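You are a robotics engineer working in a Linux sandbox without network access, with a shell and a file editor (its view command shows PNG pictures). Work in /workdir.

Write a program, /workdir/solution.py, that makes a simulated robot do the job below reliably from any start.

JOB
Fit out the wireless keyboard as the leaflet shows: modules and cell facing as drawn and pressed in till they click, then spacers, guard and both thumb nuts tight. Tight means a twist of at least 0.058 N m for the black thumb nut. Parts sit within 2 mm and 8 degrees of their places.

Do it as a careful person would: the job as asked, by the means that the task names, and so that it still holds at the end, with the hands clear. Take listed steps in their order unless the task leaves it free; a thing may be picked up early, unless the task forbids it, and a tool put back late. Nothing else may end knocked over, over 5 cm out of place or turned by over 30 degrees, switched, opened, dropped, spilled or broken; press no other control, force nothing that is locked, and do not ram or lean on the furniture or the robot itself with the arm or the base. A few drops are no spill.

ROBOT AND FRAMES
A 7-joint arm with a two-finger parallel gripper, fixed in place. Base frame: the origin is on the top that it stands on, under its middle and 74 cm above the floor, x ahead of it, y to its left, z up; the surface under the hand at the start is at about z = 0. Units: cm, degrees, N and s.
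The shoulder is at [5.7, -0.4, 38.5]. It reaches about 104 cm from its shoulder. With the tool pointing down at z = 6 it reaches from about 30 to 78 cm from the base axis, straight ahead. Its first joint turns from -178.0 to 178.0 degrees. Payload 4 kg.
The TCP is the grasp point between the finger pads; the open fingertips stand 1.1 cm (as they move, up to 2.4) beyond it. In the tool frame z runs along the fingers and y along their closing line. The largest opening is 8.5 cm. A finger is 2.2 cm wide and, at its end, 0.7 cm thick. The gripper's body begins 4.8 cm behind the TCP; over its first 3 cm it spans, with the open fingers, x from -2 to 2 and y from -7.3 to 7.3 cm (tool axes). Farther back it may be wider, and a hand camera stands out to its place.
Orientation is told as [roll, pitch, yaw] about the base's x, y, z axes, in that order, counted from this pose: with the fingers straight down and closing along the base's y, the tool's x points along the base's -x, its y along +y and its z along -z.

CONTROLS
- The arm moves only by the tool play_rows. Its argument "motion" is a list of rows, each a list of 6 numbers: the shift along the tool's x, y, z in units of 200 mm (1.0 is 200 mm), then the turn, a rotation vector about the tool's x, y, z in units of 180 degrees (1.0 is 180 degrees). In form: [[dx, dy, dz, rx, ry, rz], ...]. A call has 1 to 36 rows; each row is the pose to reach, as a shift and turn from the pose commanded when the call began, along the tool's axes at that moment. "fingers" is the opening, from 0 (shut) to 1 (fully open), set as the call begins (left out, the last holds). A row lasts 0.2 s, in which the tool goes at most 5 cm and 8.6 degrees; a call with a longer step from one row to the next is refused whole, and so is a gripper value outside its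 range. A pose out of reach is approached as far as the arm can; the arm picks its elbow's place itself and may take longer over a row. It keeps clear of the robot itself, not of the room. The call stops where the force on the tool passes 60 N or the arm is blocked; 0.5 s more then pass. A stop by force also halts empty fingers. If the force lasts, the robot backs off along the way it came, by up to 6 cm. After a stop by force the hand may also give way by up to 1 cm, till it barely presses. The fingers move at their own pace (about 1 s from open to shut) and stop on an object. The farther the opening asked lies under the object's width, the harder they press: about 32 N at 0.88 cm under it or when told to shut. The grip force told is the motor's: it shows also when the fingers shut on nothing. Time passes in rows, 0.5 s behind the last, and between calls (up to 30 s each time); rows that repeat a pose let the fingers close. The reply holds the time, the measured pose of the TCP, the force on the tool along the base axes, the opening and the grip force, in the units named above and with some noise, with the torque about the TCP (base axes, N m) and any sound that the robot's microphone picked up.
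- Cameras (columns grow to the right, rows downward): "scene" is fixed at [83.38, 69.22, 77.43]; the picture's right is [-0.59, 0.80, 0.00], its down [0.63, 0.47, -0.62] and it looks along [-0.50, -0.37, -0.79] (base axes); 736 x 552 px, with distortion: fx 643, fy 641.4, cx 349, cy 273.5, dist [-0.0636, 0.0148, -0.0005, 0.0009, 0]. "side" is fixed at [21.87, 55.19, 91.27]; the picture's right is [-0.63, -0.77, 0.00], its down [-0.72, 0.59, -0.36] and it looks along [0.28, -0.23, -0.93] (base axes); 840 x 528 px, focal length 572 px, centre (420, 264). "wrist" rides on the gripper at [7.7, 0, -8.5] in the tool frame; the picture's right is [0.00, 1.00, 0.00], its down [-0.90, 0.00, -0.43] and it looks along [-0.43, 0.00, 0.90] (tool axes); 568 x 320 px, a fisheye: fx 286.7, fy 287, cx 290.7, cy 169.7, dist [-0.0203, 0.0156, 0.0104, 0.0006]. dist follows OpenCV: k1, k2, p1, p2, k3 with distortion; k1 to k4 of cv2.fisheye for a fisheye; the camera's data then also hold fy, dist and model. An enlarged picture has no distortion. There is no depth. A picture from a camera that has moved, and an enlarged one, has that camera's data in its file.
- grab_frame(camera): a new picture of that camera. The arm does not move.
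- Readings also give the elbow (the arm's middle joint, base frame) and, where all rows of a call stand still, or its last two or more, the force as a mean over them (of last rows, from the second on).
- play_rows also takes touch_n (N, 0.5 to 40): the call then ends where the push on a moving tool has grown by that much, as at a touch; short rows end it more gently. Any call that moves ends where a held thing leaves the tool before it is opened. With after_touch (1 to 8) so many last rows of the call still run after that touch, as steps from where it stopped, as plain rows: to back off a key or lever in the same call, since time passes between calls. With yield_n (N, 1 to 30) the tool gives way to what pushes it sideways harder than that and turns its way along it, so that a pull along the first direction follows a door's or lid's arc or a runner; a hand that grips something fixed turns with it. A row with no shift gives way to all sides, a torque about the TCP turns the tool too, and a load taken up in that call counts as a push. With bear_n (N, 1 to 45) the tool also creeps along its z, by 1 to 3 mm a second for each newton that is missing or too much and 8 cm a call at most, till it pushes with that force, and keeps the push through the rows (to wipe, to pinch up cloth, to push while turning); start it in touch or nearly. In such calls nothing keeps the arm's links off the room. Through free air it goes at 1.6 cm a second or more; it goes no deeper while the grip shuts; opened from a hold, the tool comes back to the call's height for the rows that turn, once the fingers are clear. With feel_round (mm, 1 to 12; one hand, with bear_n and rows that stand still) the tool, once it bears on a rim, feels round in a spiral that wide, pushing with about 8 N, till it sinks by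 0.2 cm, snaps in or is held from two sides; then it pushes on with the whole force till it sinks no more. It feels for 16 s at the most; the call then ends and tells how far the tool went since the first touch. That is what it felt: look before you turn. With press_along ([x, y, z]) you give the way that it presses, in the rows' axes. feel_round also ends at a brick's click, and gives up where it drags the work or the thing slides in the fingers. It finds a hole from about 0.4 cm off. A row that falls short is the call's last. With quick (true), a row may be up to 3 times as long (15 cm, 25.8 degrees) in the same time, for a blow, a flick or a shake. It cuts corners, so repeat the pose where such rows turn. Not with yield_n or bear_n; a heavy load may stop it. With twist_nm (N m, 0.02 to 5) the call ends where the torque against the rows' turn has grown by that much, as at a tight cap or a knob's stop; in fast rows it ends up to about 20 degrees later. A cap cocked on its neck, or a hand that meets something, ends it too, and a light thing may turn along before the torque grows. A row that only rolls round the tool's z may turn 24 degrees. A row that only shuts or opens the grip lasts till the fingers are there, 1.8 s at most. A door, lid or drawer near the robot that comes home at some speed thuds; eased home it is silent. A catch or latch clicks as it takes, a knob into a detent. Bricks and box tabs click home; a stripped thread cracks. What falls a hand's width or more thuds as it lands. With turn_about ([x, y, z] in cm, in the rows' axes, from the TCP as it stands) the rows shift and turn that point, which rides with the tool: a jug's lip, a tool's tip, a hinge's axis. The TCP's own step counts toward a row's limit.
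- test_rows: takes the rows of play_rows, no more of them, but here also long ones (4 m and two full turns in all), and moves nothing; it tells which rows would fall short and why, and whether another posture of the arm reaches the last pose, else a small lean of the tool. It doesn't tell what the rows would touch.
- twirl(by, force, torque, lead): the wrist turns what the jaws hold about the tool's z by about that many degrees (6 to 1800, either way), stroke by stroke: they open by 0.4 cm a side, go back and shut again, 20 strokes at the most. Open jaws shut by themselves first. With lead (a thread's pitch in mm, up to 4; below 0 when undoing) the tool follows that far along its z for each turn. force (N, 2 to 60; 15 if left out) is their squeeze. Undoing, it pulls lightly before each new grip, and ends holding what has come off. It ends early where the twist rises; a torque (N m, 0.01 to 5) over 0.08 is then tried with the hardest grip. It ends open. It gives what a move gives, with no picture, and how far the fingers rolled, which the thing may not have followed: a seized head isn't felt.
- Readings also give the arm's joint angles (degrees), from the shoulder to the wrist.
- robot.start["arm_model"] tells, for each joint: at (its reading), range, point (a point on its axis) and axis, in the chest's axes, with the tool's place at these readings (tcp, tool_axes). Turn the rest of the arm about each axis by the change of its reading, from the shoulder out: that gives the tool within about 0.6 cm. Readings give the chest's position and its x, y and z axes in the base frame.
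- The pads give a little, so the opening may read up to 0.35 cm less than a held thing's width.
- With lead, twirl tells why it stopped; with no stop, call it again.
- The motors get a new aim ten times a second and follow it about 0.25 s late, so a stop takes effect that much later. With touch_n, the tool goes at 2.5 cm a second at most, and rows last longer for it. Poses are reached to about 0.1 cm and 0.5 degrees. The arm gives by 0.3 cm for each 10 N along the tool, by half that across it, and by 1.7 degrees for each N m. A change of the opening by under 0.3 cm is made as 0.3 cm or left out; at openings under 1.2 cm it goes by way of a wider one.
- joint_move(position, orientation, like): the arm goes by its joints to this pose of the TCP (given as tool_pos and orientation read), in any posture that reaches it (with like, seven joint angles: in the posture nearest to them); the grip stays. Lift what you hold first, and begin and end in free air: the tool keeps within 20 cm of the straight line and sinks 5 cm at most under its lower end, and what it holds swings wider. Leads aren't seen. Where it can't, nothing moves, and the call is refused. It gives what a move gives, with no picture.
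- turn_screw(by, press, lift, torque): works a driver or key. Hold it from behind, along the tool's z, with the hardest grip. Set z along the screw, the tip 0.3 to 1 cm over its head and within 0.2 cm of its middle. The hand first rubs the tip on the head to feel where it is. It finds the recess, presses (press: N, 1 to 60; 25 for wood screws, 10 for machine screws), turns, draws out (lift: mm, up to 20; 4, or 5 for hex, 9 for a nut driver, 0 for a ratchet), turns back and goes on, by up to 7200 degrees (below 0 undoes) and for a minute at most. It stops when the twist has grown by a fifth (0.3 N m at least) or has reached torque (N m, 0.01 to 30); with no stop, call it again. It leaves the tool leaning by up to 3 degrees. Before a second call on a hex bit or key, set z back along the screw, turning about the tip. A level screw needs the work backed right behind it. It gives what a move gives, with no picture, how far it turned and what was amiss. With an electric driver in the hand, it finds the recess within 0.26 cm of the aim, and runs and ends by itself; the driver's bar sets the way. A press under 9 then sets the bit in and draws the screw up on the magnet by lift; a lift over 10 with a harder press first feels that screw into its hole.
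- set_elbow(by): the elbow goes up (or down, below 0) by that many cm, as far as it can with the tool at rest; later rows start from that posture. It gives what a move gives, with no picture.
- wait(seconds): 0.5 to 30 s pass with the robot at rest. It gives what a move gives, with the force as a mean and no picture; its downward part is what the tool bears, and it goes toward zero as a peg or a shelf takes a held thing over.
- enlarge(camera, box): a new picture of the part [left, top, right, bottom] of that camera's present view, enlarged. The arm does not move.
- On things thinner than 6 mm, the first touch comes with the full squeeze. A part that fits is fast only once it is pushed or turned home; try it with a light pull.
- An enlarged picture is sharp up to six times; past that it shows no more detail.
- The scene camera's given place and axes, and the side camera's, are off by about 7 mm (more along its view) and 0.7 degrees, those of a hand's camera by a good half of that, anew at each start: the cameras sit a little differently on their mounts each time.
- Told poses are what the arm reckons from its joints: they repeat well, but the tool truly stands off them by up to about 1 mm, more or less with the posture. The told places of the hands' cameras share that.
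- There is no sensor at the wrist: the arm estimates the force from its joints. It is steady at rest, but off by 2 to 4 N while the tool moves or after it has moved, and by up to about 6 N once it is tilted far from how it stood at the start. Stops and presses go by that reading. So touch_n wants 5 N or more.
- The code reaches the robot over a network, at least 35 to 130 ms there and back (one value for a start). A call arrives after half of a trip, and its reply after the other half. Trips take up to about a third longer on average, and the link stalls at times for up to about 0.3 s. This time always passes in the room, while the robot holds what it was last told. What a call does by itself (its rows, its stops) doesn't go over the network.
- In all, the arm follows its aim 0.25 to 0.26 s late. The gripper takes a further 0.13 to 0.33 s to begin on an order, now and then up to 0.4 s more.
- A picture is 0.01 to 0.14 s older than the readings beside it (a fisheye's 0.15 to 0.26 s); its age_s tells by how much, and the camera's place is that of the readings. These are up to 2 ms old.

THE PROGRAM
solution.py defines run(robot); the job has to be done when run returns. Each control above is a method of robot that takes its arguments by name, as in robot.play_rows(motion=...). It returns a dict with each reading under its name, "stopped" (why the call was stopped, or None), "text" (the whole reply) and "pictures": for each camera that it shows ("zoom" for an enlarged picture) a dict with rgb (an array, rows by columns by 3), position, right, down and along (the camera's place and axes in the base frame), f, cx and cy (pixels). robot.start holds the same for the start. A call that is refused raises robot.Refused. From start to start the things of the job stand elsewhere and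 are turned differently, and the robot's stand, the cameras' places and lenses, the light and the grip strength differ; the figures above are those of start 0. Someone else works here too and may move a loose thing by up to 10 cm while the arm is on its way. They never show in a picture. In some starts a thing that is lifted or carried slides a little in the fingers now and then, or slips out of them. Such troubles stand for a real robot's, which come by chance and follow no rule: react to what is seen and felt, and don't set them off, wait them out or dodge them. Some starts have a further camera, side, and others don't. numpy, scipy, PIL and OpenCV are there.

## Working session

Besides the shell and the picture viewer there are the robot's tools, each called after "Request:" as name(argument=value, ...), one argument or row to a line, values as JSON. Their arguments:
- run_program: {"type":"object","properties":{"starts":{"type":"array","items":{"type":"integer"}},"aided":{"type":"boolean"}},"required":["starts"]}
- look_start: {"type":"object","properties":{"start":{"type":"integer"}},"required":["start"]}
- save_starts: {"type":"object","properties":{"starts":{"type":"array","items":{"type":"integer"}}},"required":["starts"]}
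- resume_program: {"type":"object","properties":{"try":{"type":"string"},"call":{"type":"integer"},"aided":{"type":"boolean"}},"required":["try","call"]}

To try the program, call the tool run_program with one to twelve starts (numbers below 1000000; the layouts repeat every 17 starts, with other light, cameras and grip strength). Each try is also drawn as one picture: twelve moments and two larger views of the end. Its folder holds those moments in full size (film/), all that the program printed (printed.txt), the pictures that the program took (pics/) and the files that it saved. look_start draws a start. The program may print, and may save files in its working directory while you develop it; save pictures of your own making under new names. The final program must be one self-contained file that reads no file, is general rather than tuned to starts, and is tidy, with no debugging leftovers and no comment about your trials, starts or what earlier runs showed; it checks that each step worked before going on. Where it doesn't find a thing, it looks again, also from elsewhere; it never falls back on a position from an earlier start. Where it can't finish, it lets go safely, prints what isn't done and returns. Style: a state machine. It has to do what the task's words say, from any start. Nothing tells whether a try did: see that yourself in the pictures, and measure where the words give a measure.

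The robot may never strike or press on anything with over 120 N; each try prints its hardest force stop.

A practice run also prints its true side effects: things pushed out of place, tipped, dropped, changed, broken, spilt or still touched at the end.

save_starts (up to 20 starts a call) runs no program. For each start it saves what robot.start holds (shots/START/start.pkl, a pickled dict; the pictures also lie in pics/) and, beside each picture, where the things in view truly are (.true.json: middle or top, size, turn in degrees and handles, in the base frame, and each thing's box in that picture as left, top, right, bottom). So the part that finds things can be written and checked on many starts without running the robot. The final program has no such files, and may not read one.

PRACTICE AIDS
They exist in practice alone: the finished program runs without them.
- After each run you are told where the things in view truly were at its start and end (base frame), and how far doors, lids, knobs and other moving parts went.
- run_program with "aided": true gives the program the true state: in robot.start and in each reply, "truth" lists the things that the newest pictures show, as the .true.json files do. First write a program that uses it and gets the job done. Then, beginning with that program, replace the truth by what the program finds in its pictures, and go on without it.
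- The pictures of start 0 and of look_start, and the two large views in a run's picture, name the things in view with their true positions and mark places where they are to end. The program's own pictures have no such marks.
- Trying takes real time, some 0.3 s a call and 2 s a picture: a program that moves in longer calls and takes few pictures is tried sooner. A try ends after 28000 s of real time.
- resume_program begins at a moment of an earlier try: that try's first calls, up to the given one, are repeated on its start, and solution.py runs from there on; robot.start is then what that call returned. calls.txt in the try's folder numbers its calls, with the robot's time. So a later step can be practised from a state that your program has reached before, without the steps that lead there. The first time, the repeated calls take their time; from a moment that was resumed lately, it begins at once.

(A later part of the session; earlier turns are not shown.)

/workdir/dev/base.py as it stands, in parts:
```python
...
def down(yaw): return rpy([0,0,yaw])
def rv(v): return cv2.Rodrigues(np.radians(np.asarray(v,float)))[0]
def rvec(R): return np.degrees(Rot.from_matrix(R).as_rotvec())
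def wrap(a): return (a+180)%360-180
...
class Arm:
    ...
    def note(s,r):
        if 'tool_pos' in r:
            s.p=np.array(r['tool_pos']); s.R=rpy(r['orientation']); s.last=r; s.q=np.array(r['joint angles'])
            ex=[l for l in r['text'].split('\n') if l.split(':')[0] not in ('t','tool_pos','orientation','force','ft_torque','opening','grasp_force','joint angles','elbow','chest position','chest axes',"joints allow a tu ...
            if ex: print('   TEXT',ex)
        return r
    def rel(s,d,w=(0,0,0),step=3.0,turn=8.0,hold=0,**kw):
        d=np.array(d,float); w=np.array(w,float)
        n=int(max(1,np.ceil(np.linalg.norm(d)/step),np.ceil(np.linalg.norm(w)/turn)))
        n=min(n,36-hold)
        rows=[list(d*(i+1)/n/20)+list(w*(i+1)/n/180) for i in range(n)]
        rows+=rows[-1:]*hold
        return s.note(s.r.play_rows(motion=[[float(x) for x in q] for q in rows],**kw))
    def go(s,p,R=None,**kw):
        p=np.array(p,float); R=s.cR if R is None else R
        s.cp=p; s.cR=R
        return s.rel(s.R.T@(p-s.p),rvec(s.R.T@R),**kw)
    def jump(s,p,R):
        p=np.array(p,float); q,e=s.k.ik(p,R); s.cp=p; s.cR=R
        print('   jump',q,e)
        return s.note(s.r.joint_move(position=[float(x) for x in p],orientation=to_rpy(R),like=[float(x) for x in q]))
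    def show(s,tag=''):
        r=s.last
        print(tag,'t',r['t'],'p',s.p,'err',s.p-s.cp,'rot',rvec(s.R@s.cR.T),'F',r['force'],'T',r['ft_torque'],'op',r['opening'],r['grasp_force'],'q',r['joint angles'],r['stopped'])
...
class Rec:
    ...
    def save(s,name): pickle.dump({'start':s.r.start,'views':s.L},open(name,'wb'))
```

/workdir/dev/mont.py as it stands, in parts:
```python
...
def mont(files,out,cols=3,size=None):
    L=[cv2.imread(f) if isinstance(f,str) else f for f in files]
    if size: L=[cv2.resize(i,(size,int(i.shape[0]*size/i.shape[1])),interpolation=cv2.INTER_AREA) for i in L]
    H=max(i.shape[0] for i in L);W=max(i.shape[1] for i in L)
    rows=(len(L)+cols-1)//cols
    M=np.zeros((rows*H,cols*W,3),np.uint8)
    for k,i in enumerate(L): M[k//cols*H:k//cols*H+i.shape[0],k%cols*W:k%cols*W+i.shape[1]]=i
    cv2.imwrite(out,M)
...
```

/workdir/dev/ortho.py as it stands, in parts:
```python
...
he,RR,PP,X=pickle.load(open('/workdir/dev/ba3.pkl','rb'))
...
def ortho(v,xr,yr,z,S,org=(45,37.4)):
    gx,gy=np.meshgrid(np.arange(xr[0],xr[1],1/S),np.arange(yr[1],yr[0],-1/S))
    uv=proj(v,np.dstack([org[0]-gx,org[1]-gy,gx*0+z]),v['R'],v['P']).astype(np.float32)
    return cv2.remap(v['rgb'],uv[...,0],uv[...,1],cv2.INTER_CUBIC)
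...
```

View /workdir/v/a.png

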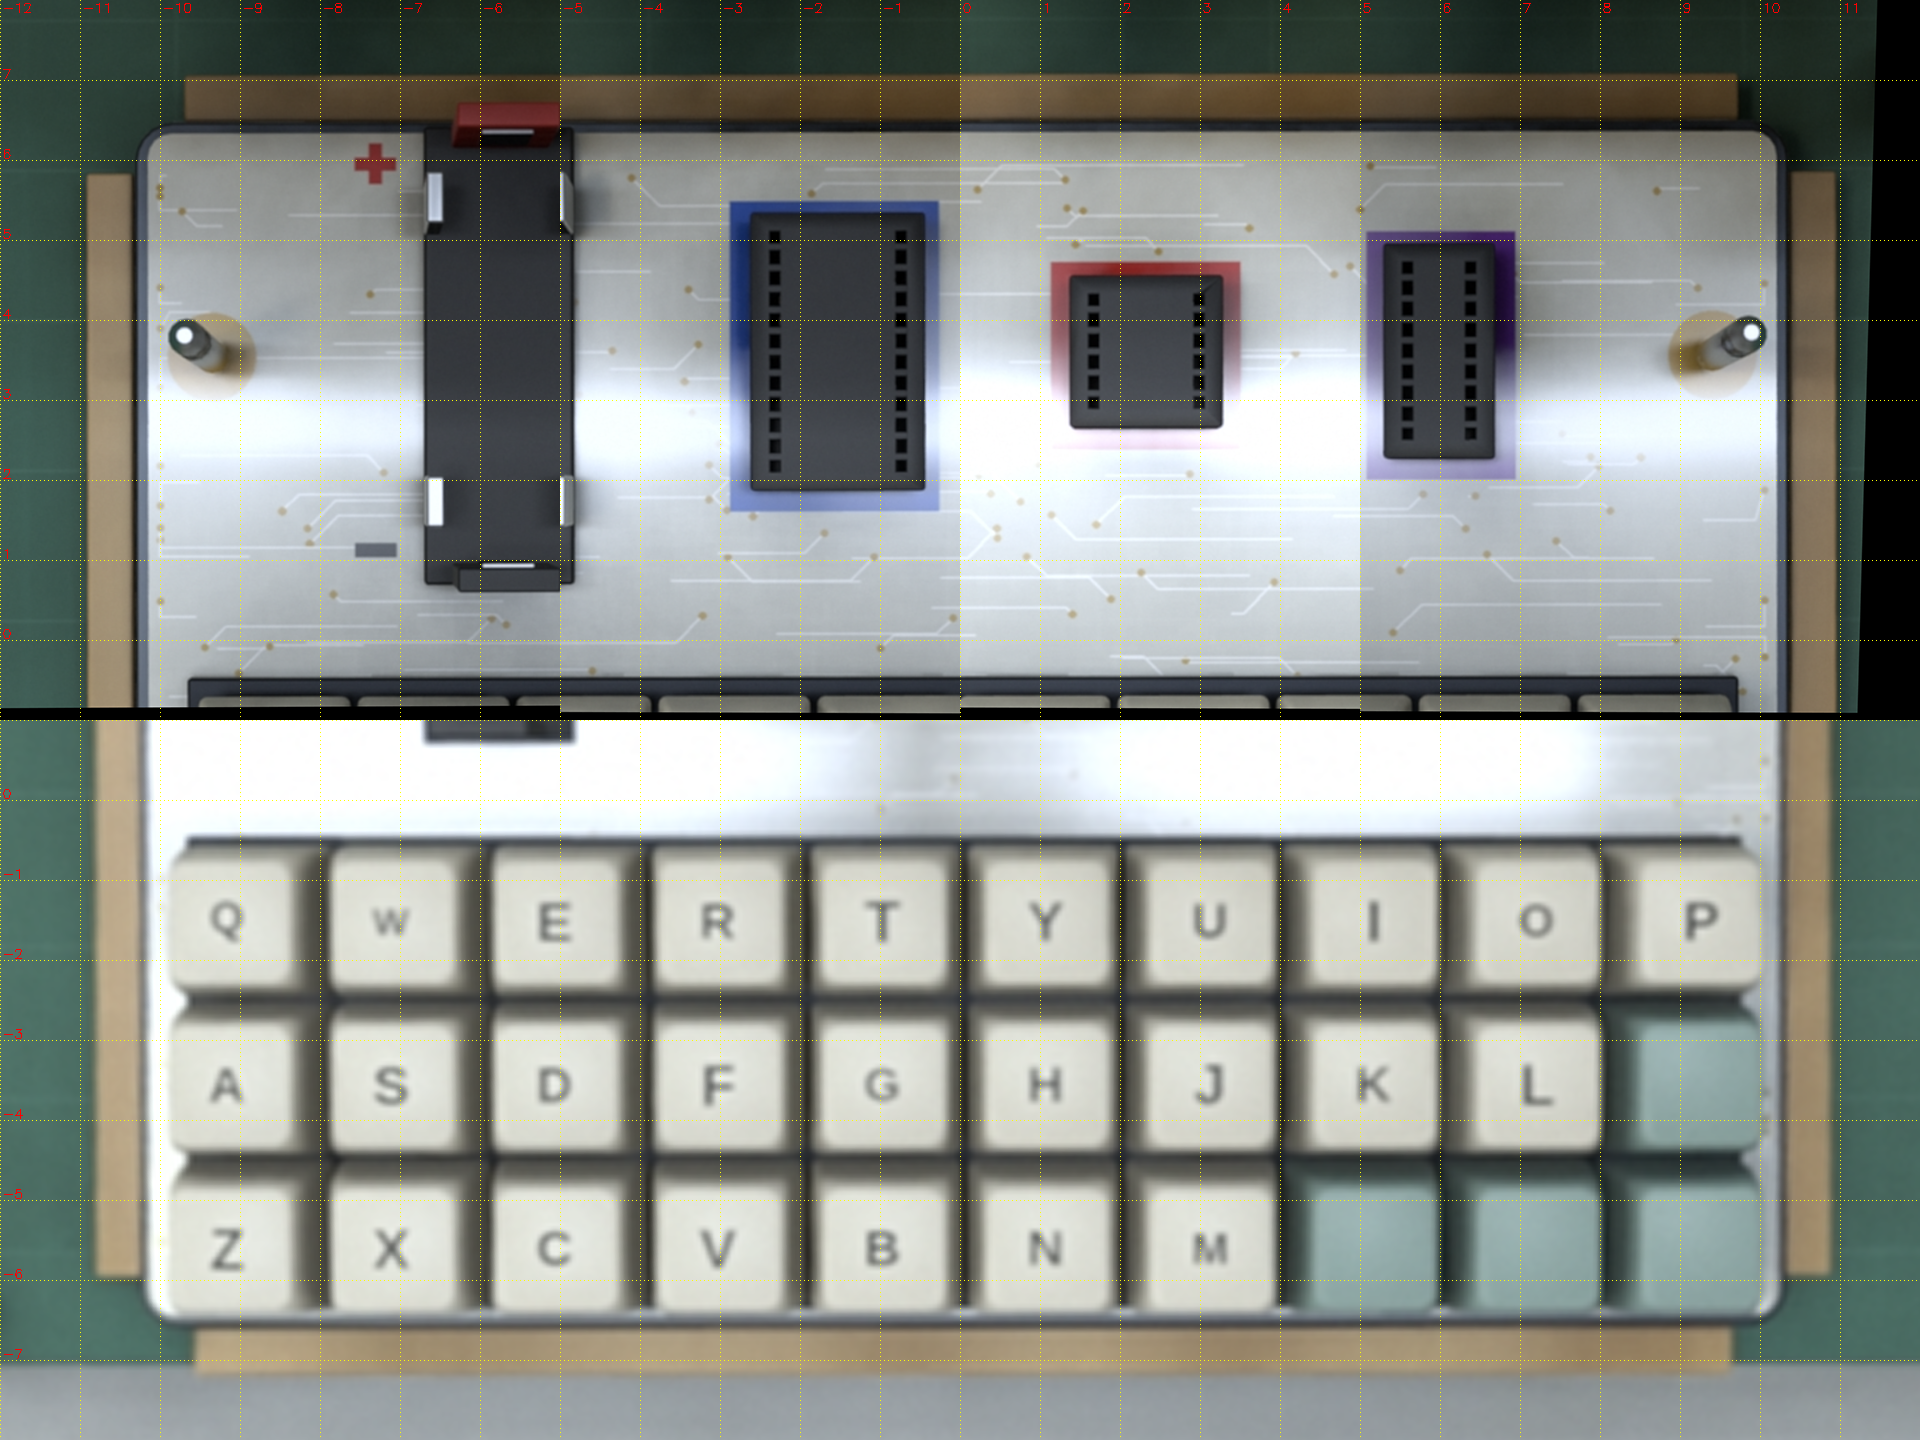

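```bash
cd /workdir; cat > dev/vis0.py <<'EOF'
from scipy.spatial import ConvexHull
def box(x,y,z): return [(a,b,c) for a in x for b in y for c in z]
def ring(r,z,n=24,at=(0,0),phase=0.0):
    a=(np.arange(n)+phase)*2*np.pi/n
    return np.c_[at[0]+r*np.cos(a),at[1]+r*np.sin(a),np.full(n,z)]
def rod(r,z,n=24,at=(0,0)): return np.vstack([ring(r,z[0],n,at),ring(r,z[1],n,at)])
def pm(h,c=0.0): return (c-h,c+h)
class Model:
    def __init__(s,solids,spacing=0.08,like=None):
        s.paint=[p for _,p in solids]; s.pts=[np.array(q,float) for q,_ in solids]
        pl=[];first=[];E=[]
        for k,P in enumerate(s.pts):
            h=ConvexHull(P); eq=h.equations
            first.append(sum(map(len,pl))); pl.append(np.unique(eq.round(6),axis=0))
            for i,nb in enumerate(h.neighbors):
                for j in nb:
                    c=eq[i,:3]@eq[j,:3]
                    if j>i and c<0.9999:
                        a,b=sorted(set(h.simplices[i])&set(h.simplices[j]))
                        n=max(1,int(np.linalg.norm(P[b]-P[a])/spacing))
                        for t in (np.arange(n)+.5)/n: E.append((k,a,b,t,c>0.85,*eq[i,:3],*eq[j,:3]))
        s.planes=np.vstack(pl).astype(np.float32); s.first=np.array(first)
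        E=np.array(E); s.E=E; s.own=E[:,0].astype(int); s.smooth=E[:,4]>0; s.n1=E[:,5:8]; s.n2=E[:,8:11]
        s.X,s.T=s.samples(s.pts)
    def samples(s,pts):
        off=np.cumsum([0]+[len(p) for p in pts])[s.own]; P=np.vstack(pts)
        A=P[off+s.E[:,1].astype(int)];B=P[off+s.E[:,2].astype(int)]
        return A+(B-A)*s.E[:,3:4],(B-A)/np.linalg.norm(B-A,axis=1)[:,None]
    def cast(s,o,d):
        n=s.planes[:,:3]; den=n@d.T.astype(np.float32); den[den==0]=1e-9
        t=(-(n@o+s.planes[:,3])).astype(np.float32)[:,None]/den
        a=np.maximum.reduceat(np.where(den<0,t,-np.inf),s.first); b=np.minimum.reduceat(np.where(den>0,t,np.inf),s.first)
        a[(a>=b)|(a<0)]=np.inf; k=a.argmin(0); t=a.min(0)
        return np.where(np.isfinite(t),k,-1),t
class View:
    def __init__(s,pic,R,p):
        s.rgb=pic['rgb']; s.f=pic['f']; s.c=np.array([pic['cx'],pic['cy']]); s.R=R; s.p=p; s.img=cv2.GaussianBlur(s.rgb.astype(np.float32),(0,0),0.7)
    def project(s,X):
        q=(X-s.p)@s.R; return q[...,:2]/q[...,2:]*s.f+s.c
    def rays(s,uv):
        d=np.concatenate([(uv-s.c)/s.f,np.ones(uv.shape[:-1]+(1,))],-1)@s.R.T
        return d/np.linalg.norm(d,axis=-1,keepdims=True)
def visible(m,v,R,p):
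    o=R.T@(v.p-p); d=o-m.X; f1=(m.n1*d).sum(1)>0; f2=(m.n2*d).sum(1)>0
    i=np.flatnonzero(np.where(m.smooth,f1!=f2,f1|f2))
    W=m.X[i]@R.T+p; uv=v.project(W); t=v.project(W+m.T[i]@R.T*0.01)-uv
    n=np.c_[-t[:,1],t[:,0]]/(np.linalg.norm(t,axis=1)[:,None]+1e-12)
    k=(uv>4).all(1)&(uv<np.array(v.rgb.shape[1::-1])-5).all(1); i,uv,n=i[k],uv[k],n[k]
    if not len(i): return i,uv,n,i,i
    dist=np.linalg.norm(d[i],axis=1)
    _,t0=m.cast(o,-d[i]/dist[:,None])
    a,_=m.cast(o,v.rays(uv-1.5*n)@R); b,_=m.cast(o,v.rays(uv+1.5*n)@R)
    k=(t0>dist-np.where(m.smooth[i],0.3,0.03))&((a==m.own[i])|(b==m.own[i]))
    return i[k],uv[k],n[k],a[k],b[k]
def search(v,uv,n,L):
    s=np.arange(-L-2,L+3,1.0); tg=n[:,::-1]*[1,-1]
    pr=0
    for w in (-1.5,0,1.5):
        q=(uv[:,None]+n[:,None]*s[None,:,None]+tg[:,None]*w).astype(np.float32)
        pr=pr+cv2.remap(v.img,q[...,0],q[...,1],cv2.INTER_LINEAR,borderMode=cv2.BORDER_REPLICATE)/3
    g=np.linalg.norm(pr[:,2:]-pr[:,:-2],axis=2)/((pr[:,2:]+pr[:,:-2]).mean(2)/2+40)
    c=g[:,1:-1]; pk=(c>=g[:,:-2])&(c>g[:,2:]); s=s[2:-2]
    sc=np.where(pk,np.minimum(c,0.5),0)*np.exp(-0.5*(s/(0.6*L))**2)
    j=sc.argmax(1); r=np.arange(len(j)); a,b,c=g[r,j],g[r,j+1],g[r,j+2]
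    return s[j]+np.clip(0.5*(a-c)/(a-2*b+c-1e-9),-.5,.5),np.where(sc[r,j]>0,b,0)
def overlay(m,v,R,p,z=2,crop=None):
    i,uv,n,a,b=visible(m,v,R,p)
    im=cv2.resize(np.ascontiguousarray((255*(v.rgb/255.)**0.65).astype(np.uint8)[...,::-1]),None,fx=z,fy=z,interpolation=cv2.INTER_CUBIC)
    for q in (uv+.5)*z-.5: cv2.circle(im,(int(round(q[0]*16)),int(round(q[1]*16))),12,(0,255,255),-1,cv2.LINE_AA,4)
    if crop and len(uv):
        c=((uv.min(0)+uv.max(0))/2*z).astype(int); c=np.clip(c,crop//2,np.array(im.shape[1::-1])-crop//2); im=im[c[1]-crop//2:c[1]+crop//2,c[0]-crop//2:c[0]+crop//2]
    return im
def fit_shape(build,par,free,groups,Ls=(12,8,5,3,3,2),spacing=0.08,viewsig=(0.03,0.05),tilt=1e3,skip=(),prior=0.1):
    """groups: list of [views,R,p]; fits shape, poses and small per-view corrections"""
    par=dict(par); par0=dict(par); nv=sum(len(g[0]) for g in groups); corr=np.zeros((nv,6))
    for L in Ls:
        m=Model(build(par),spacing); dX=[]
        for k in free:
            q=dict(par); q[k]+=1e-3; dX.append((m.samples([np.array(a,float) for a,_ in build(q)])[0]-m.X)/1e-3)
        nf=len(free); N=nf+6*len(groups)+6*nv; Js=[];rs=[];ws=[]; vi=0
        for gi,(views,R,p) in enumerate(groups):
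            for v in views:
                i,uv,n,a,b=visible(m,v,R,p)
                k=np.array([m.paint[o] not in skip for o in m.own[i]],bool); i,uv,n=i[k],uv[k],n[k]
                if len(i):
                    e,g=search(v,uv,n,L); W=m.X[i]@R.T+p
                    G=np.stack([((v.project(W+np.eye(3)[k]*1e-4)-uv)*n).sum(1)/1e-4 for k in range(3)],1)
                    J=np.zeros((len(i),N))
                    for k in range(nf): J[:,k]=(G*(dX[k][i]@R.T)).sum(1)
                    o=nf+6*gi; J[:,o:o+3]=G; J[:,o+3:o+6]=np.radians(np.cross(W-p,G))
                    o=nf+6*len(groups)+6*vi; J[:,o:o+3]=-G; J[:,o+3:o+6]=-np.radians(np.cross(W-v.p,G))
                    Js.append(J);rs.append(e);ws.append(np.clip((g-0.02)/0.1,0,1))
                vi+=1
        J=np.vstack(Js);r=np.concatenate(rs);w0=np.concatenate(ws)
        pw=np.r_[np.full(nf,1/prior**2),np.tile([1e-2,1e-2,1e-2,1/tilt**2,1/tilt**2,1e-3],len(groups)),np.tile(np.repeat(1/np.array(viewsig)**2,3),nv)]
        pv=np.r_[[par[k]-par0[k] for k in free],np.concatenate([np.r_[0,0,0,(rvec(rv(np.cross([0,0,1],g[1][:,2])*57.3))[:2] if tilt<100 else [0,0]),0] for g in groups]),corr.ravel()]
        x=np.zeros(N)
        for it in range(8):
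            w=w0/(1+((r-J@x)/max(0.5,L*0.5*0.7**it))**2)**2
            H=J.T@(J*w[:,None])+np.diag(pw); x=np.linalg.solve(H,J.T@(w*r)-pw*pv)
        for k,d in zip(free,x): par[k]+=d
        vi=0
        for gi,g in enumerate(groups):
            d=x[nf+6*gi:][:6]; g[2]=g[2]+d[:3]; g[1]=rv(d[3:])@g[1]
            for v in g[0]:
                d=x[nf+6*len(groups)+6*vi:][:6]; v.p=v.p+d[:3]; v.R=rv(d[3:])@v.R; corr[vi]+=d; vi+=1
    sd=np.sqrt(np.diag(np.linalg.inv(H)))[:nf]
    print('inl',(np.abs(r-J@x)<1).mean().round(2),' '.join(f'{k}={par[k]:.3f}'+('?' if s_>0.01 else '') for k,s_ in zip(free,sd)))
    return par,Model(build(par),spacing)
EOF
cat > dev/fit_kb.py <<'EOF'
exec(open('/workdir/dev/ortho.py').read().split("if __name__=='__main__':\n    xr")[0])
exec(open('/workdir/dev/vis0.py').read())
import sys; sys.path.insert(0,'/workdir/dev'); from mont import mont
views=[View(v,v['R'],v['P']) for v in V if v['tag']=='kb']
def build(P):
    S=[(box(pm(10.2),pm(6.35),(-.2,0)),'pcb'),(box(pm(9.6),(-6.2,-.5),(0,1.5)),'keys')]
    for c,nh in (('b',12),('r',6),('p',9)):
        x=P[c+'x']; y=P[c+'y']; h=P['h']
        S.append((box(pm(P[c+'dw'],x),pm(P[c+'dl'],y),(0,.002)),c))
        S.append((box(pm(P[c+'w'],x),pm(P[c+'l'],y),(0,h-P['ch']))+box(pm(P[c+'w']-P['cw'],x),pm(P[c+'l']-P['cw'],y),(h,)),'sock'))
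        for sx in (-1,1):
            for k in range(nh): S.append((box(pm(P['hole'],x+sx*P[c+'row']),pm(P['hole'],y+(k-(nh-1)/2)*P['pitch']),(h,h+.002)),'hole'))
    for c in 'lr':
        at=(P[c+'sx'],P[c+'sy'])
        S.append((rod(P['pad'],(0,.002),32,at),'pad'))
        S.append((np.vstack([rod(P['sr'],(0,P['sh1']),16,at),ring(P['tipr'],P['sh'],16,at)]),'stud'))
    x,y=P['cx'],P['cy']
    S.append((box(pm(P['cbw'],x),pm(P['cbl'],y),(0,P['cbh'])),'sock'))
    S.append((box(pm(P['cew'],x),(y+P['ce0'],y+P['ce1']),(0,P['ceh'])),'r'))
    S.append((box(pm(P['cew'],x),(y-P['ce0'],y-P['ce1']),(0,P['ceh'])),'sock'))
    for sx in (-1,1):
        for sy in (-1,1): S.append((box((x+sx*P['k0'],x+sx*P['k1']),pm(P['kl'],y+sy*P['ky']),(0,P['kh'])),'clip'))
    return S
P=dict(bx=-1.57,by=3.55,rx=2.32,ry=3.55,px=6.0,py=3.55,h=.8,ch=.1,cw=.1,bdw=1.31,bdl=1.93,rdw=1.18,rdl=1.17,pdw=.93,pdl=1.55,bw=1.05,bl=1.67,rw=.92,rl=.92,pw=.67,pl=1.3,brow=.762,rrow=.635,prow=.381,hole=.065,pitch=.254,
 lsx=-9.37,lsy=3.55,rsx=9.37,rsy=3.55,pad=.55,sr=.2,sh1=2.7,sh=2.9,tipr=.08,cx=-5.76,cy=3.55,cbw=.92,cbl=2.82,cbh=.2,cew=.6,ce0=2.55,ce1=2.8,ceh=1.3,k0=.72,k1=.88,kl=.28,ky=1.8,kh=1.1)
g=[[views,rv([0,0,180]),np.array([45,37.4,2.18])]]
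P,m=fit_shape(build,P,[k for k in P if k not in('lsx','lsy','rsy')],g,Ls=(10,8,6,5,4,3,3,2,2),spacing=0.15,viewsig=(0.002,0.005),skip=('pcb','keys'),prior=0.15)
print(g[0][2],rvec(g[0][1]@rv([0,0,180])))
mont([overlay(m,views[i],g[0][1],g[0][2],1.5) for i in (8,9,11,16)],'/workdir/v/a.png',2)
EOF
time python3 dev/fit_kb.py
```

```text
inl 0.84 bx=-1.589 by=3.552 rx=2.302 ry=3.552 px=5.993 py=3.550 h=0.695 ch=0.015 cw=0.100? bdw=1.303 bdl=1.933 rdw=1.179 rdl=1.167 pdw=0.927 pdl=1.546 bw=1.049 bl=1.671 rw=0.919 rl=0.912 pw=0.668 pl=1.291 brow=0.760 rrow=0.633 prow=0.380 hole=0.063 pitch=0.250 rsx=9.385 pad=0.552 sr=0.196 sh1=2.686 sh=2.875 tipr=0.082 cx=-5.778 cy=3.550 cbw=0.939 cbl=2.836 cbh=0.163 cew=0.587 ce0=2.565 ce1=2.838 ceh=1.375 k0=0.755 k1=0.923 kl=0.298 ky=1.794 kh=1.079
[44.981 37.396  2.182] [0.05  0.087 0.081]
real	0m7.794s
user	0m14.206s
sys	0m0.490s
```

View /workdir/v/a.png

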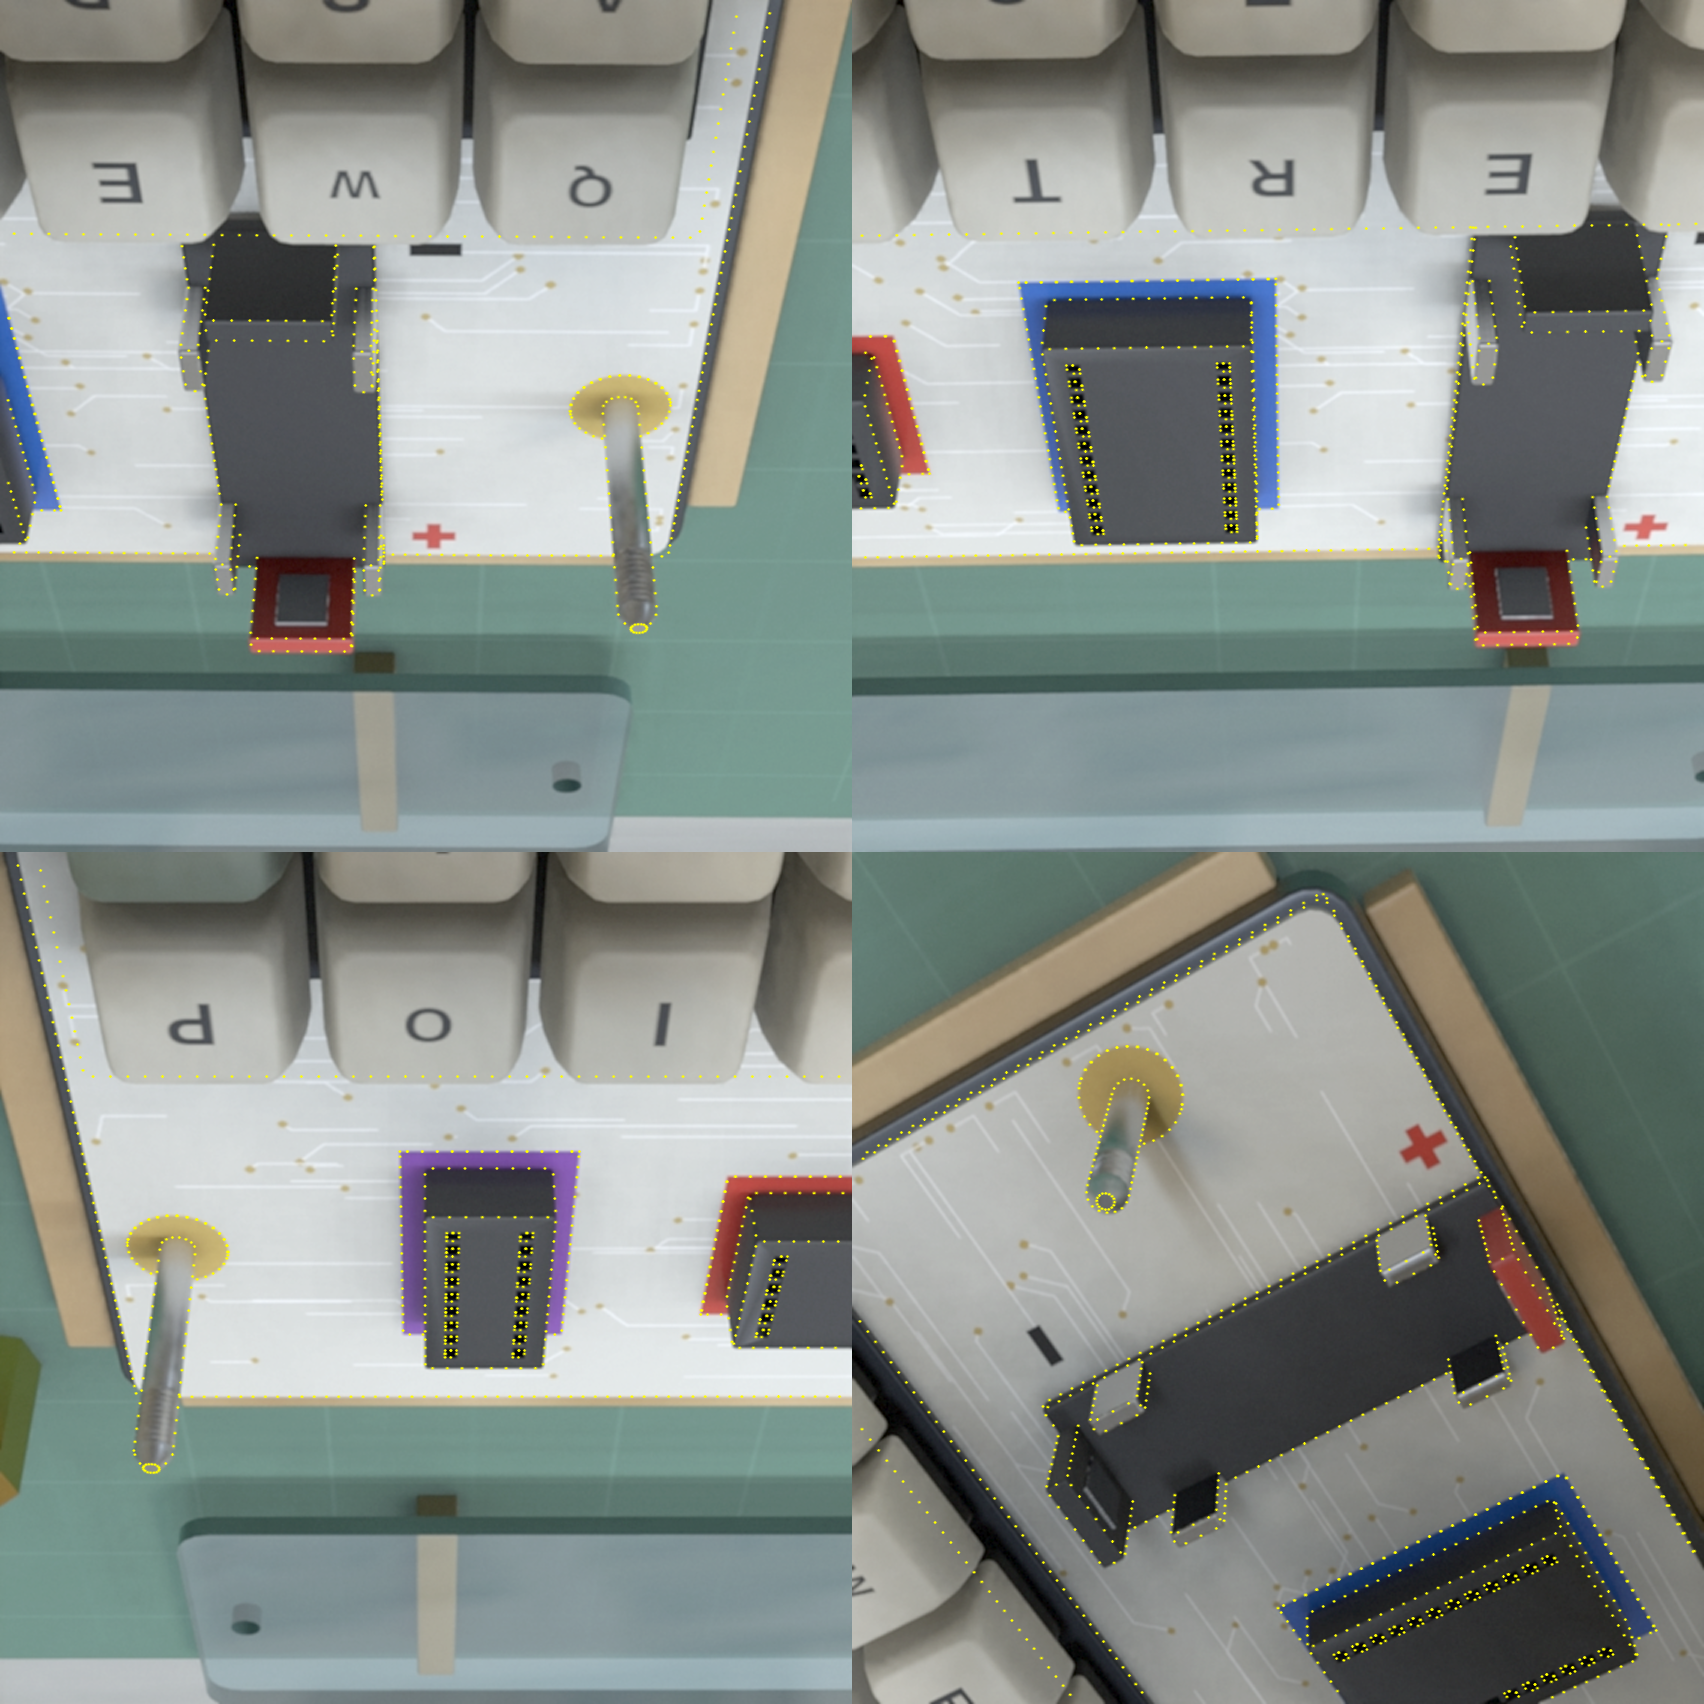

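```bash
cd /workdir; cat > dev/t_board.py <<'EOF'
exec(open('/workdir/dev/base.py').read())
import json
def rz(a): return rv([0,0,a])
def sproj(pic,X):
    R=np.array([pic['right'],pic['down'],pic['along']]).T
    q=(X-pic['position'])@R; u=q[...,:2]/q[...,2:]
    if 'dist' in pic:
        r2=(u**2).sum(-1,keepdims=True); u=u*(1+pic['dist'][0]*r2+pic['dist'][1]*r2**2)
    return u*pic['f']+[pic['cx'],pic['cy']]
def find_board(pic):
    c=0.5; gx,gy=np.meshgrid(np.arange(-20,115,c),np.arange(-70,105,c))
    uv=sproj(pic,np.dstack([gx,gy,gx*0+1.0])).astype(np.float32)
    im=cv2.GaussianBlur(pic['rgb'].astype(np.float32),(0,0),1.0)+8
    r,g,b=im.transpose(2,0,1)
    green=np.where((g>1.2*r)&(g>1.02*b),1,-1).astype(np.float32)
    top=cv2.remap(green,uv[...,0],uv[...,1],cv2.INTER_LINEAR)
    tx,ty=np.meshgrid(np.arange(-36,36.1,c),np.arange(-36,36.1,c)); best=(-1e9,)
    for yaw in range(0,360,2):
        L=np.dstack([tx,ty])@rz(yaw)[:2,:2]; x,y=np.abs(L[...,0]),L[...,1]
        t=np.where((x<29)&(np.abs(y)<11.5),1,np.where((x<32)&(np.abs(y)<14.5),-1,0)).astype(np.float32)
        t[(x<11)&(y>-11.5)&(y<2.8)]=-1; t[(x<11)&(y>5)&(y<12)]=0
        _,s,_,at=cv2.minMaxLoc(cv2.matchTemplate(top,t,cv2.TM_CCORR))
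        if s>best[0]: best=(s,yaw,gx[0,at[0]]+36,gy[at[1],0]+36,np.abs(t).sum())
    return best
for s in range(37):
    d=pickle.load(open(f'/workdir/shots/{s}/start.pkl','rb'))
    T={}
    for cam in ('scene','wrist','side'):
        for x in json.load(open(f'/workdir/shots/{s}/pics/000_{cam}.true.json'))['things']: T[x['name']+str(x['centre'])]=x
    g=[x for x in T.values() if 'guard' in x['name']][0]; R=rz(g['yaw']); o=np.array(g['centre'])-R@[0,8.5,0]; o[2]=0
    b=find_board(d['pictures']['scene'])
    print(s,round(b[0]/b[4],2),wrap(b[1]-g['yaw']),(np.array(b[2:4])-o[:2]).round(1),end=' | ' if s>16 else ' ')
    if s<17: print(' '.join(f"{x['name'][:3]}{tuple(float(q) for q in (R.T@(x['centre']-o)).round(1)[:2])}"+(f"t{x['tilt']}" if x['tilt'] else '')+(f"y{wrap(x['yaw']-g['yaw'])}" if 'leaf' in x['name'] else '') for x in T.values() if x['name'].split()[-1] not in('plate','board','keyboard')))
EOF
time python3 dev/t_board.py
```

```text
0 0.86 -2.0 [-1.  -1.7] bra(13.1, 1.8) bra(13.2, -5.4) blu(-20.9, -10.1) red(-16.1, 8.8) pur(-21.6, 14.6)t180 gre(-13.6, 1.0) bla(23.6, -11.1) bla(12.8, -1.9) lea(-0.2, 26.6)y4.0
1 0.82 -2.0 [-0.5 -0.2] bra(17.1, 10.3) bra(24.4, -8.4) blu(-20.1, -9.4) red(-14.3, 9.3) pur(-25.6, -7.8) gre(-14.4, -3.7) bla(15.9, -9.8) bla(23.4, 0.8) lea(-8.6, 27.0)y9.0
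2 0.85 -1.0 [-0.3  0.6] bra(14.8, 13.7)t90 bra(24.3, -11.2) blu(-22.4, 1.6) red(-17.5, -13.8)t180 pur(-18.4, -3.2) gre(-13.2, 0.2) bla(24.5, 7.7) bla(22.0, 1.5) lea(0.4, 26.3)y-2.0
3 0.85 0.0 [-1.  -1.2] bra(14.8, -10.4) bra(12.3, 3.0) blu(-21.5, -10.5) red(-21.5, 6.6) pur(-22.1, -1.0) gre(-15.1, -9.6) bla(20.6, -0.7) bla(24.1, -0.4) lea(-6.7, 25.6)y4.0
4 0.85 -1.0 [-0.8  0.6] bra(20.2, -6.6) bra(13.9, -3.1) blu(-21.0, 10.7) red(-22.6, -9.0) pur(-30.5, -9.4)t69 gre(-15.9, -3.6) bla(24.7, -3.9) bla(22.9, 0.6) lea(11.1, 25.0)y-6.0
5 0.8 -1.0 [0.2 0.6] bra(21.2, 12.2)t52 bra(16.1, -9.6) blu(-17.5, 2.3) red(-15.4, 7.5) pur(-22.1, 12.5)t32 gre(-17.5, -4.1) bla(19.2, 0.9) bla(12.7, -6.6)
6 0.78 -2.0 [-1.2 -1.5] bra(18.0, 0.8) bra(24.3, 12.2) blu(-21.8, -9.4) red(-14.9, 3.5) pur(-17.9, 11.3) gre(-17.5, -4.0) bla(13.1, 4.0) bla(19.7, 8.0)
7 0.8 -2.0 [1.3 3. ] bra(16.8, -9.8) bra(25.0, -12.4) blu(-15.1, 14.0)t173 red(-19.7, -10.0) pur(-13.9, 6.3) gre(-15.2, -8.8) bla(22.9, 13.0)t90 bla(17.1, 10.0)
8 0.82 1.0 [-0.3 -0.4] bra(19.0, -9.9) bra(19.9, 7.5) blu(-21.0, -7.3) red(-14.4, 11.1) pur(-29.8, 2.2) gre(-14.6, 0.2) bla(23.0, -10.1) bla(18.0, -1.6) lea(0.3, 26.9)y-2.0
9 0.8 -2.0 [ 1.  -1.2] bra(23.8, 5.0) bra(12.6, -0.8) blu(-18.7, 11.2) red(-23.7, 2.9)t9 pur(-23.6, -14.2)t180 gre(-15.8, -3.1) bla(21.0, 10.7) bla(16.0, -4.8) lea(-7.8, 26.6)y0.0
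10 0.84 -1.0 [-0.8  0.1] bra(13.1, 9.1) bra(19.9, 6.2) blu(-24.0, -14.7)t173 red(-20.7, -2.7) pur(-22.8, 14.4)t180 gre(-14.4, -8.5) bla(13.2, 3.8) bla(21.8, -1.7) lea(-2.8, 26.2)y4.0
11 0.82 -1.0 [0.8 0.6] bra(14.7, 10.5) bra(19.4, 10.8) blu(-26.2, 2.8) red(-19.7, 10.5) pur(-14.6, -13.6)t180 gre(-16.1, 1.2) bla(15.6, 5.3) bla(12.9, 0.9) lea(7.2, 26.9)y-1.0
12 0.87 -1.0 [ 0.2 -0.9] bra(12.9, -4.2) bra(13.9, 9.9) blu(-15.6, 9.7) red(-30.8, 2.6)t45 pur(-22.1, -8.5) gre(-13.9, -4.9) bla(12.8, -0.6) bla(22.2, -14.6)t180 lea(-3.5, 24.6)y-5.0
13 0.84 -1.0 [-0.7  0.2] bra(13.6, -6.1) bra(23.8, -1.3) blu(-14.9, 11.1) red(-19.6, -2.5) pur(-23.0, -9.8) gre(-15.3, -7.3) bla(24.2, 6.9) bla(13.4, -1.5) lea(3.1, 26.5)y1.0
14 0.81 2.0 [-0.5  0.8] bra(19.6, -10.1) bra(20.9, 8.2) blu(-13.7, 8.3) red(-22.8, -11.0) pur(-20.5, 6.1) gre(-14.2, -7.6) bla(22.6, 14.2)t90 bla(15.7, -5.0) lea(-8.5, 26.4)y-7.0
15 0.83 2.0 [-0.7  0.5] bra(20.5, 7.6) bra(15.5, 13.9)t90 blu(-13.7, 9.8) red(-20.2, -0.4) pur(-30.2, 4.9)t5 gre(-14.3, -4.6) bla(19.5, 0.7) bla(20.8, -2.9) lea(-9.8, 26.2)y-7.0
16 0.83 -1.0 [ 0.3 -0.9] bra(15.2, 7.3) bra(19.0, -1.3) blu(-20.4, -4.2) red(-18.7, -9.7) pur(-26.7, -6.1) gre(-13.1, -9.8) bla(20.4, -7.1) bla(20.0, 11.3) lea(-5.2, 25.8)y0.0
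17 0.85 -2.0 [ 0.5 -1.7] | 18 0.83 -2.0 [ 0.  -2.2] | 19 0.82 -1.0 [-0.3  1.1] | 20 0.84 -2.0 [-0.5 -1.7] | 21 0.86 -1.0 [-1.3 -0.4] | 22 0.86 -1.0 [-0.3  0.6] | 23 0.83 -2.0 [-0.2  1. ] | 24 0.82 -2.0 [-0.2  1. ] | 25 0.87 1.0 [-0.8  1.1] | 26 0.84 -2.0 [ 0.5 -0.2] | 27 0.84 1.0 [1.2 2.1] | 28 0.78 1.0 [-0.7 -0.9] | 29 0.86 -1.0 [-1.8  1.1] | 30 0.83 -1.0 [-1.2 -1.8] | 31 0.86 0.0 [-0.5 -0.2] | 32 0.81 -2.0 [-0.7 -0.5] | 33 0.84 -1.0 [-0.7  0.1] | 34 0.86 0.0 [-1.  -0.7] | 35 0.84 2.0 [-0.5 -3.7] | 36 0.76 -1.0 [-0.3 -1.9] | 
real	0m8.132s
user	0m8.081s
sys	0m0.200s
```

```bash
cd /workdir; cat > dev/e1.py <<'EOF'
def run(robot):
    a=Arm(robot); v=Rec(robot,a); sc=robot.start['pictures']['scene']
    a.go([a.p[0],a.p[1],38])
    a.jump([45,36,38],down(-90))
    c=np.array([42,42,26.]); d=c-sc['position']; d/=np.linalg.norm(d)
    z=np.array([0,0,-1.]); z-=d*(z@d); z/=np.linalg.norm(z)
    Rs=np.array([sc['right'],sc['down'],sc['along']]).T
    for k,x in enumerate((np.cross(d,z),-d)):
        R=np.array([x,np.cross(z,x),z]).T
        a.jump(c,R); a.show()
        for op in ((0.25,) if k==0 else (1.0,0.25)):
            a.rel([0,0,0],fingers=op,hold=3); a.show()
            q=(c-z*10-sc['position'])@Rs; u=q[:2]/q[2]*sc['f']+[sc['cx'],sc['cy']]
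            r=robot.enlarge(camera='scene',box=[int(u[0]-170),int(max(0,u[1]-150)),int(u[0]+170),int(u[1]+150)])
            p=r['pictures']['zoom']; p['tp']=a.p.copy(); p['tR']=a.R.copy(); v.L.append(p)
    a.jump([45,36,20],down(-90))
    for op in (1,0.7,0.4,0.22,0.12,0):
        a.rel([0,0,0],fingers=op,hold=3); a.show()
        r=robot.enlarge(camera='wrist',box=[190,120,390,320] if op>0.5 else [230,180,350,300]); p=r['pictures']['zoom']; p['tp']=a.p.copy(); p['tR']=a.R.copy(); p['op']=a.last['opening']; v.L.append(p)
    a.go([27,24,5]); a.show()
    a.rel([0,0,3],touch_n=5,step=0.1); a.show('touch')
    a.note(robot.wait(seconds=0.5)); a.show()
    for i in range(6):
        a.rel([0,0,-0.05]); a.note(robot.wait(seconds=0.5)); a.show()
    v.save('g.pkl')
EOF
cat dev/base.py dev/e1.py > solution.py
```

```text
(no output)
```

Request:
run_program(
  starts=[3],
  aided=true,
)

```text
start 3: the program ran to its end; ended at 67 s after 38 calls; force stops 0; side effects: none; picture: runs/007_start3/film.png
truly, at the start (base frame, cm): clear guard plate middle [45.0, 24.7, 1.9], turned 180.0 degrees; brass spacer middle [30.2, 43.6, 2.0], turned -84.0 degrees; brass spacer middle [32.7, 30.2, 2.0], turned 75.0 degrees; blue controller module middle [66.5, 43.7, 1.6], turned 13.0 degrees; red radio module middle [66.5, 26.6, 1.6], turned 127.0 degrees; purple display module middle [67.1, 34.2, 1.6], turned -102.0 degrees; green cell middle [60.1, 42.8, 1.7], turned -130.0 degrees; black thumb nut middle [24.4, 33.9, 1.7], turned -14.0 degrees; black thumb nut middle [20.9, 33.6, 1.7], turned 41.0 degrees; leaflet middle [51.7, 7.6, 13.3], turned -176.0 degrees
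truly, at the end (base frame, cm): clear guard plate middle [45.0, 24.7, 1.9], turned -180.0 degrees; brass spacer middle [30.2, 43.6, 2.0], turned -84.0 degrees; brass spacer middle [32.7, 30.2, 2.0], turned 75.0 degrees; blue controller module middle [66.5, 43.7, 1.6], turned 13.0 degrees; red radio module middle [66.5, 26.6, 1.6], turned 127.0 degrees; purple display module middle [67.1, 34.2, 1.6], turned -102.0 degrees; green cell middle [60.1, 42.8, 1.7], turned -130.0 degrees; black thumb nut middle [24.4, 33.9, 1.7], turned -13.0 degrees; black thumb nut middle [20.9, 33.6, 1.7], turned 41.0 degrees; green kit board middle [45.0, 33.2, 1.0], turned 180.0 degrees; wireless keyboard middle [45.0, 37.4, 3.0], turned -180.0 degrees; leaflet middle [51.7, 7.6, 13.3], turned -176.0 degrees
.05 0.1 q [43.3, 41.7, 1.3, 85.4, -1.1, 52.9, 48.4] None
   TEXT ['mean force: [-2.0, 0.81, 0.57]']
 t 46.4 p [44.95 36.   19.96] err [-0.05  0.   -0.04] rot [-0.   0.1 -0. ] F [-2.0, 0.8, 0.6] T [-0.12, -0.2, 0.0] op 0.0 21.7 q [43.3, 41.7, 1.3, 85.4, -1.1, 52.9, 48.4] None
 t 49.0 p [27.06 23.97  5.02] err [ 0.06 -0.03  0.02] rot [0.  0.  0.1] F [-0.4, 0.2, 2.0] T [0.06, -0.1, 0.11] op 0.0 22.1 q [48.4, 46.6, 0.0, 130.9, -1.1, 2.4, 42.7] None
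   TEXT ["stopped in row 20: the force on the tool changed by as much as was asked; the commanded pose now lies on the row's line, as far along as the tool got"]
touch t 53.7 p [27.11 24.03  3.37] err [ 0.11  0.03 -1.63] rot [0. 0. 0.] F [-0.9, -0.3, 1.3] T [0.05, -0.2, 0.11] op 0.0 20.5 q [48.4, 49.6, -0.1, 130.5, -0.9, -0.1, 42.6] stopped in row 20: the force on the tool changed by as much as was asked; the commanded pose now lies on the row's line, as far along as the tool got
   TEXT ['mean force: [-0.94, -0.42, 1.19]']
 t 54.8 p [27.1  24.01  3.37] err [ 0.1   0.01 -1.63] rot [-0.   0.1  0.1] F [-1.0, -0.4, 1.2] T [0.04, -0.2, 0.11] op 0.0 21.7 q [48.4, 49.6, -0.1, 130.5, -0.9, -0.1, 42.6] None
   TEXT ['mean force: [-1.06, -0.55, 1.15]']
 t 56.8 p [27.1  24.01  3.37] err [ 0.1   0.01 -1.63] rot [-0.   0.1 -0. ] F [-1.1, -0.7, 1.2] T [0.06, -0.21, 0.11] op 0.0 22.1 q [48.4, 49.6, -0.1, 130.5, -0.9, -0.1, 42.6] None
   TEXT ['mean force: [-0.57, -0.26, 0.5]']
 t 58.8 p [27.1  24.01  3.45] err [ 0.1   0.01 -1.55] rot [-0.   0.1 -0. ] F [-0.5, -0.2, 0.6] T [-0.02, -0.07, 0.0] op 0.0 22.1 q [48.3, 49.4, -0.1, 130.5, -0.9, 0.1, 42.6] None
   TEXT ['mean force: [-0.57, -0.28, 0.53]']
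 t 60.9 p [27.1  24.01  3.45] err [ 0.1   0.01 -1.55] rot [-0.   0.1 -0. ] F [-0.6, -0.3, 0.5] T [0.0, -0.07, 0.0] op 0.0 22.0 q [48.3, 49.4, -0.1, 130.5, -0.9, 0.1, 42.6] None
   TEXT ['mean force: [-0.77, -0.41, 0.41]']
 t 62.9 p [27.12 24.03  3.56] err [ 0.12  0.03 -1.44] rot [-0.   0.1 -0. ] F [-0.7, -0.4, 0.4] T [0.04, -0.08, -0.02] op 0.0 21.9 q [48.3, 49.3, -0.1, 130.5, -0.9, 0.2, 42.6] None
   TEXT ['mean force: [-0.78, -0.41, 0.41]']
 t 64.9 p [27.12 24.03  3.56] err [ 0.12  0.03 -1.44] rot [-0.   0.1 -0. ] F [-0.9, -0.4, 0.4] T [0.04, -0.1, -0.02] op 0.0 22.0 q [48.3, 49.3, -0.1, 130.5, -0.9, 0.2, 42.6] None
   TEXT ['mean force: [-0.47, 0.0, 0.41]']
 t 66.8 p [27.11 24.02  3.67] err [ 0.11  0.02 -1.33] rot [-0.   0.1 -0. ] F [-0.5, -0.1, 0.4] T [0.01, -0.06, -0.01] op 0.0 22.2 q [48.3, 49.1, -0.1, 130.6, -0.9, 0.4, 42.6] None
```

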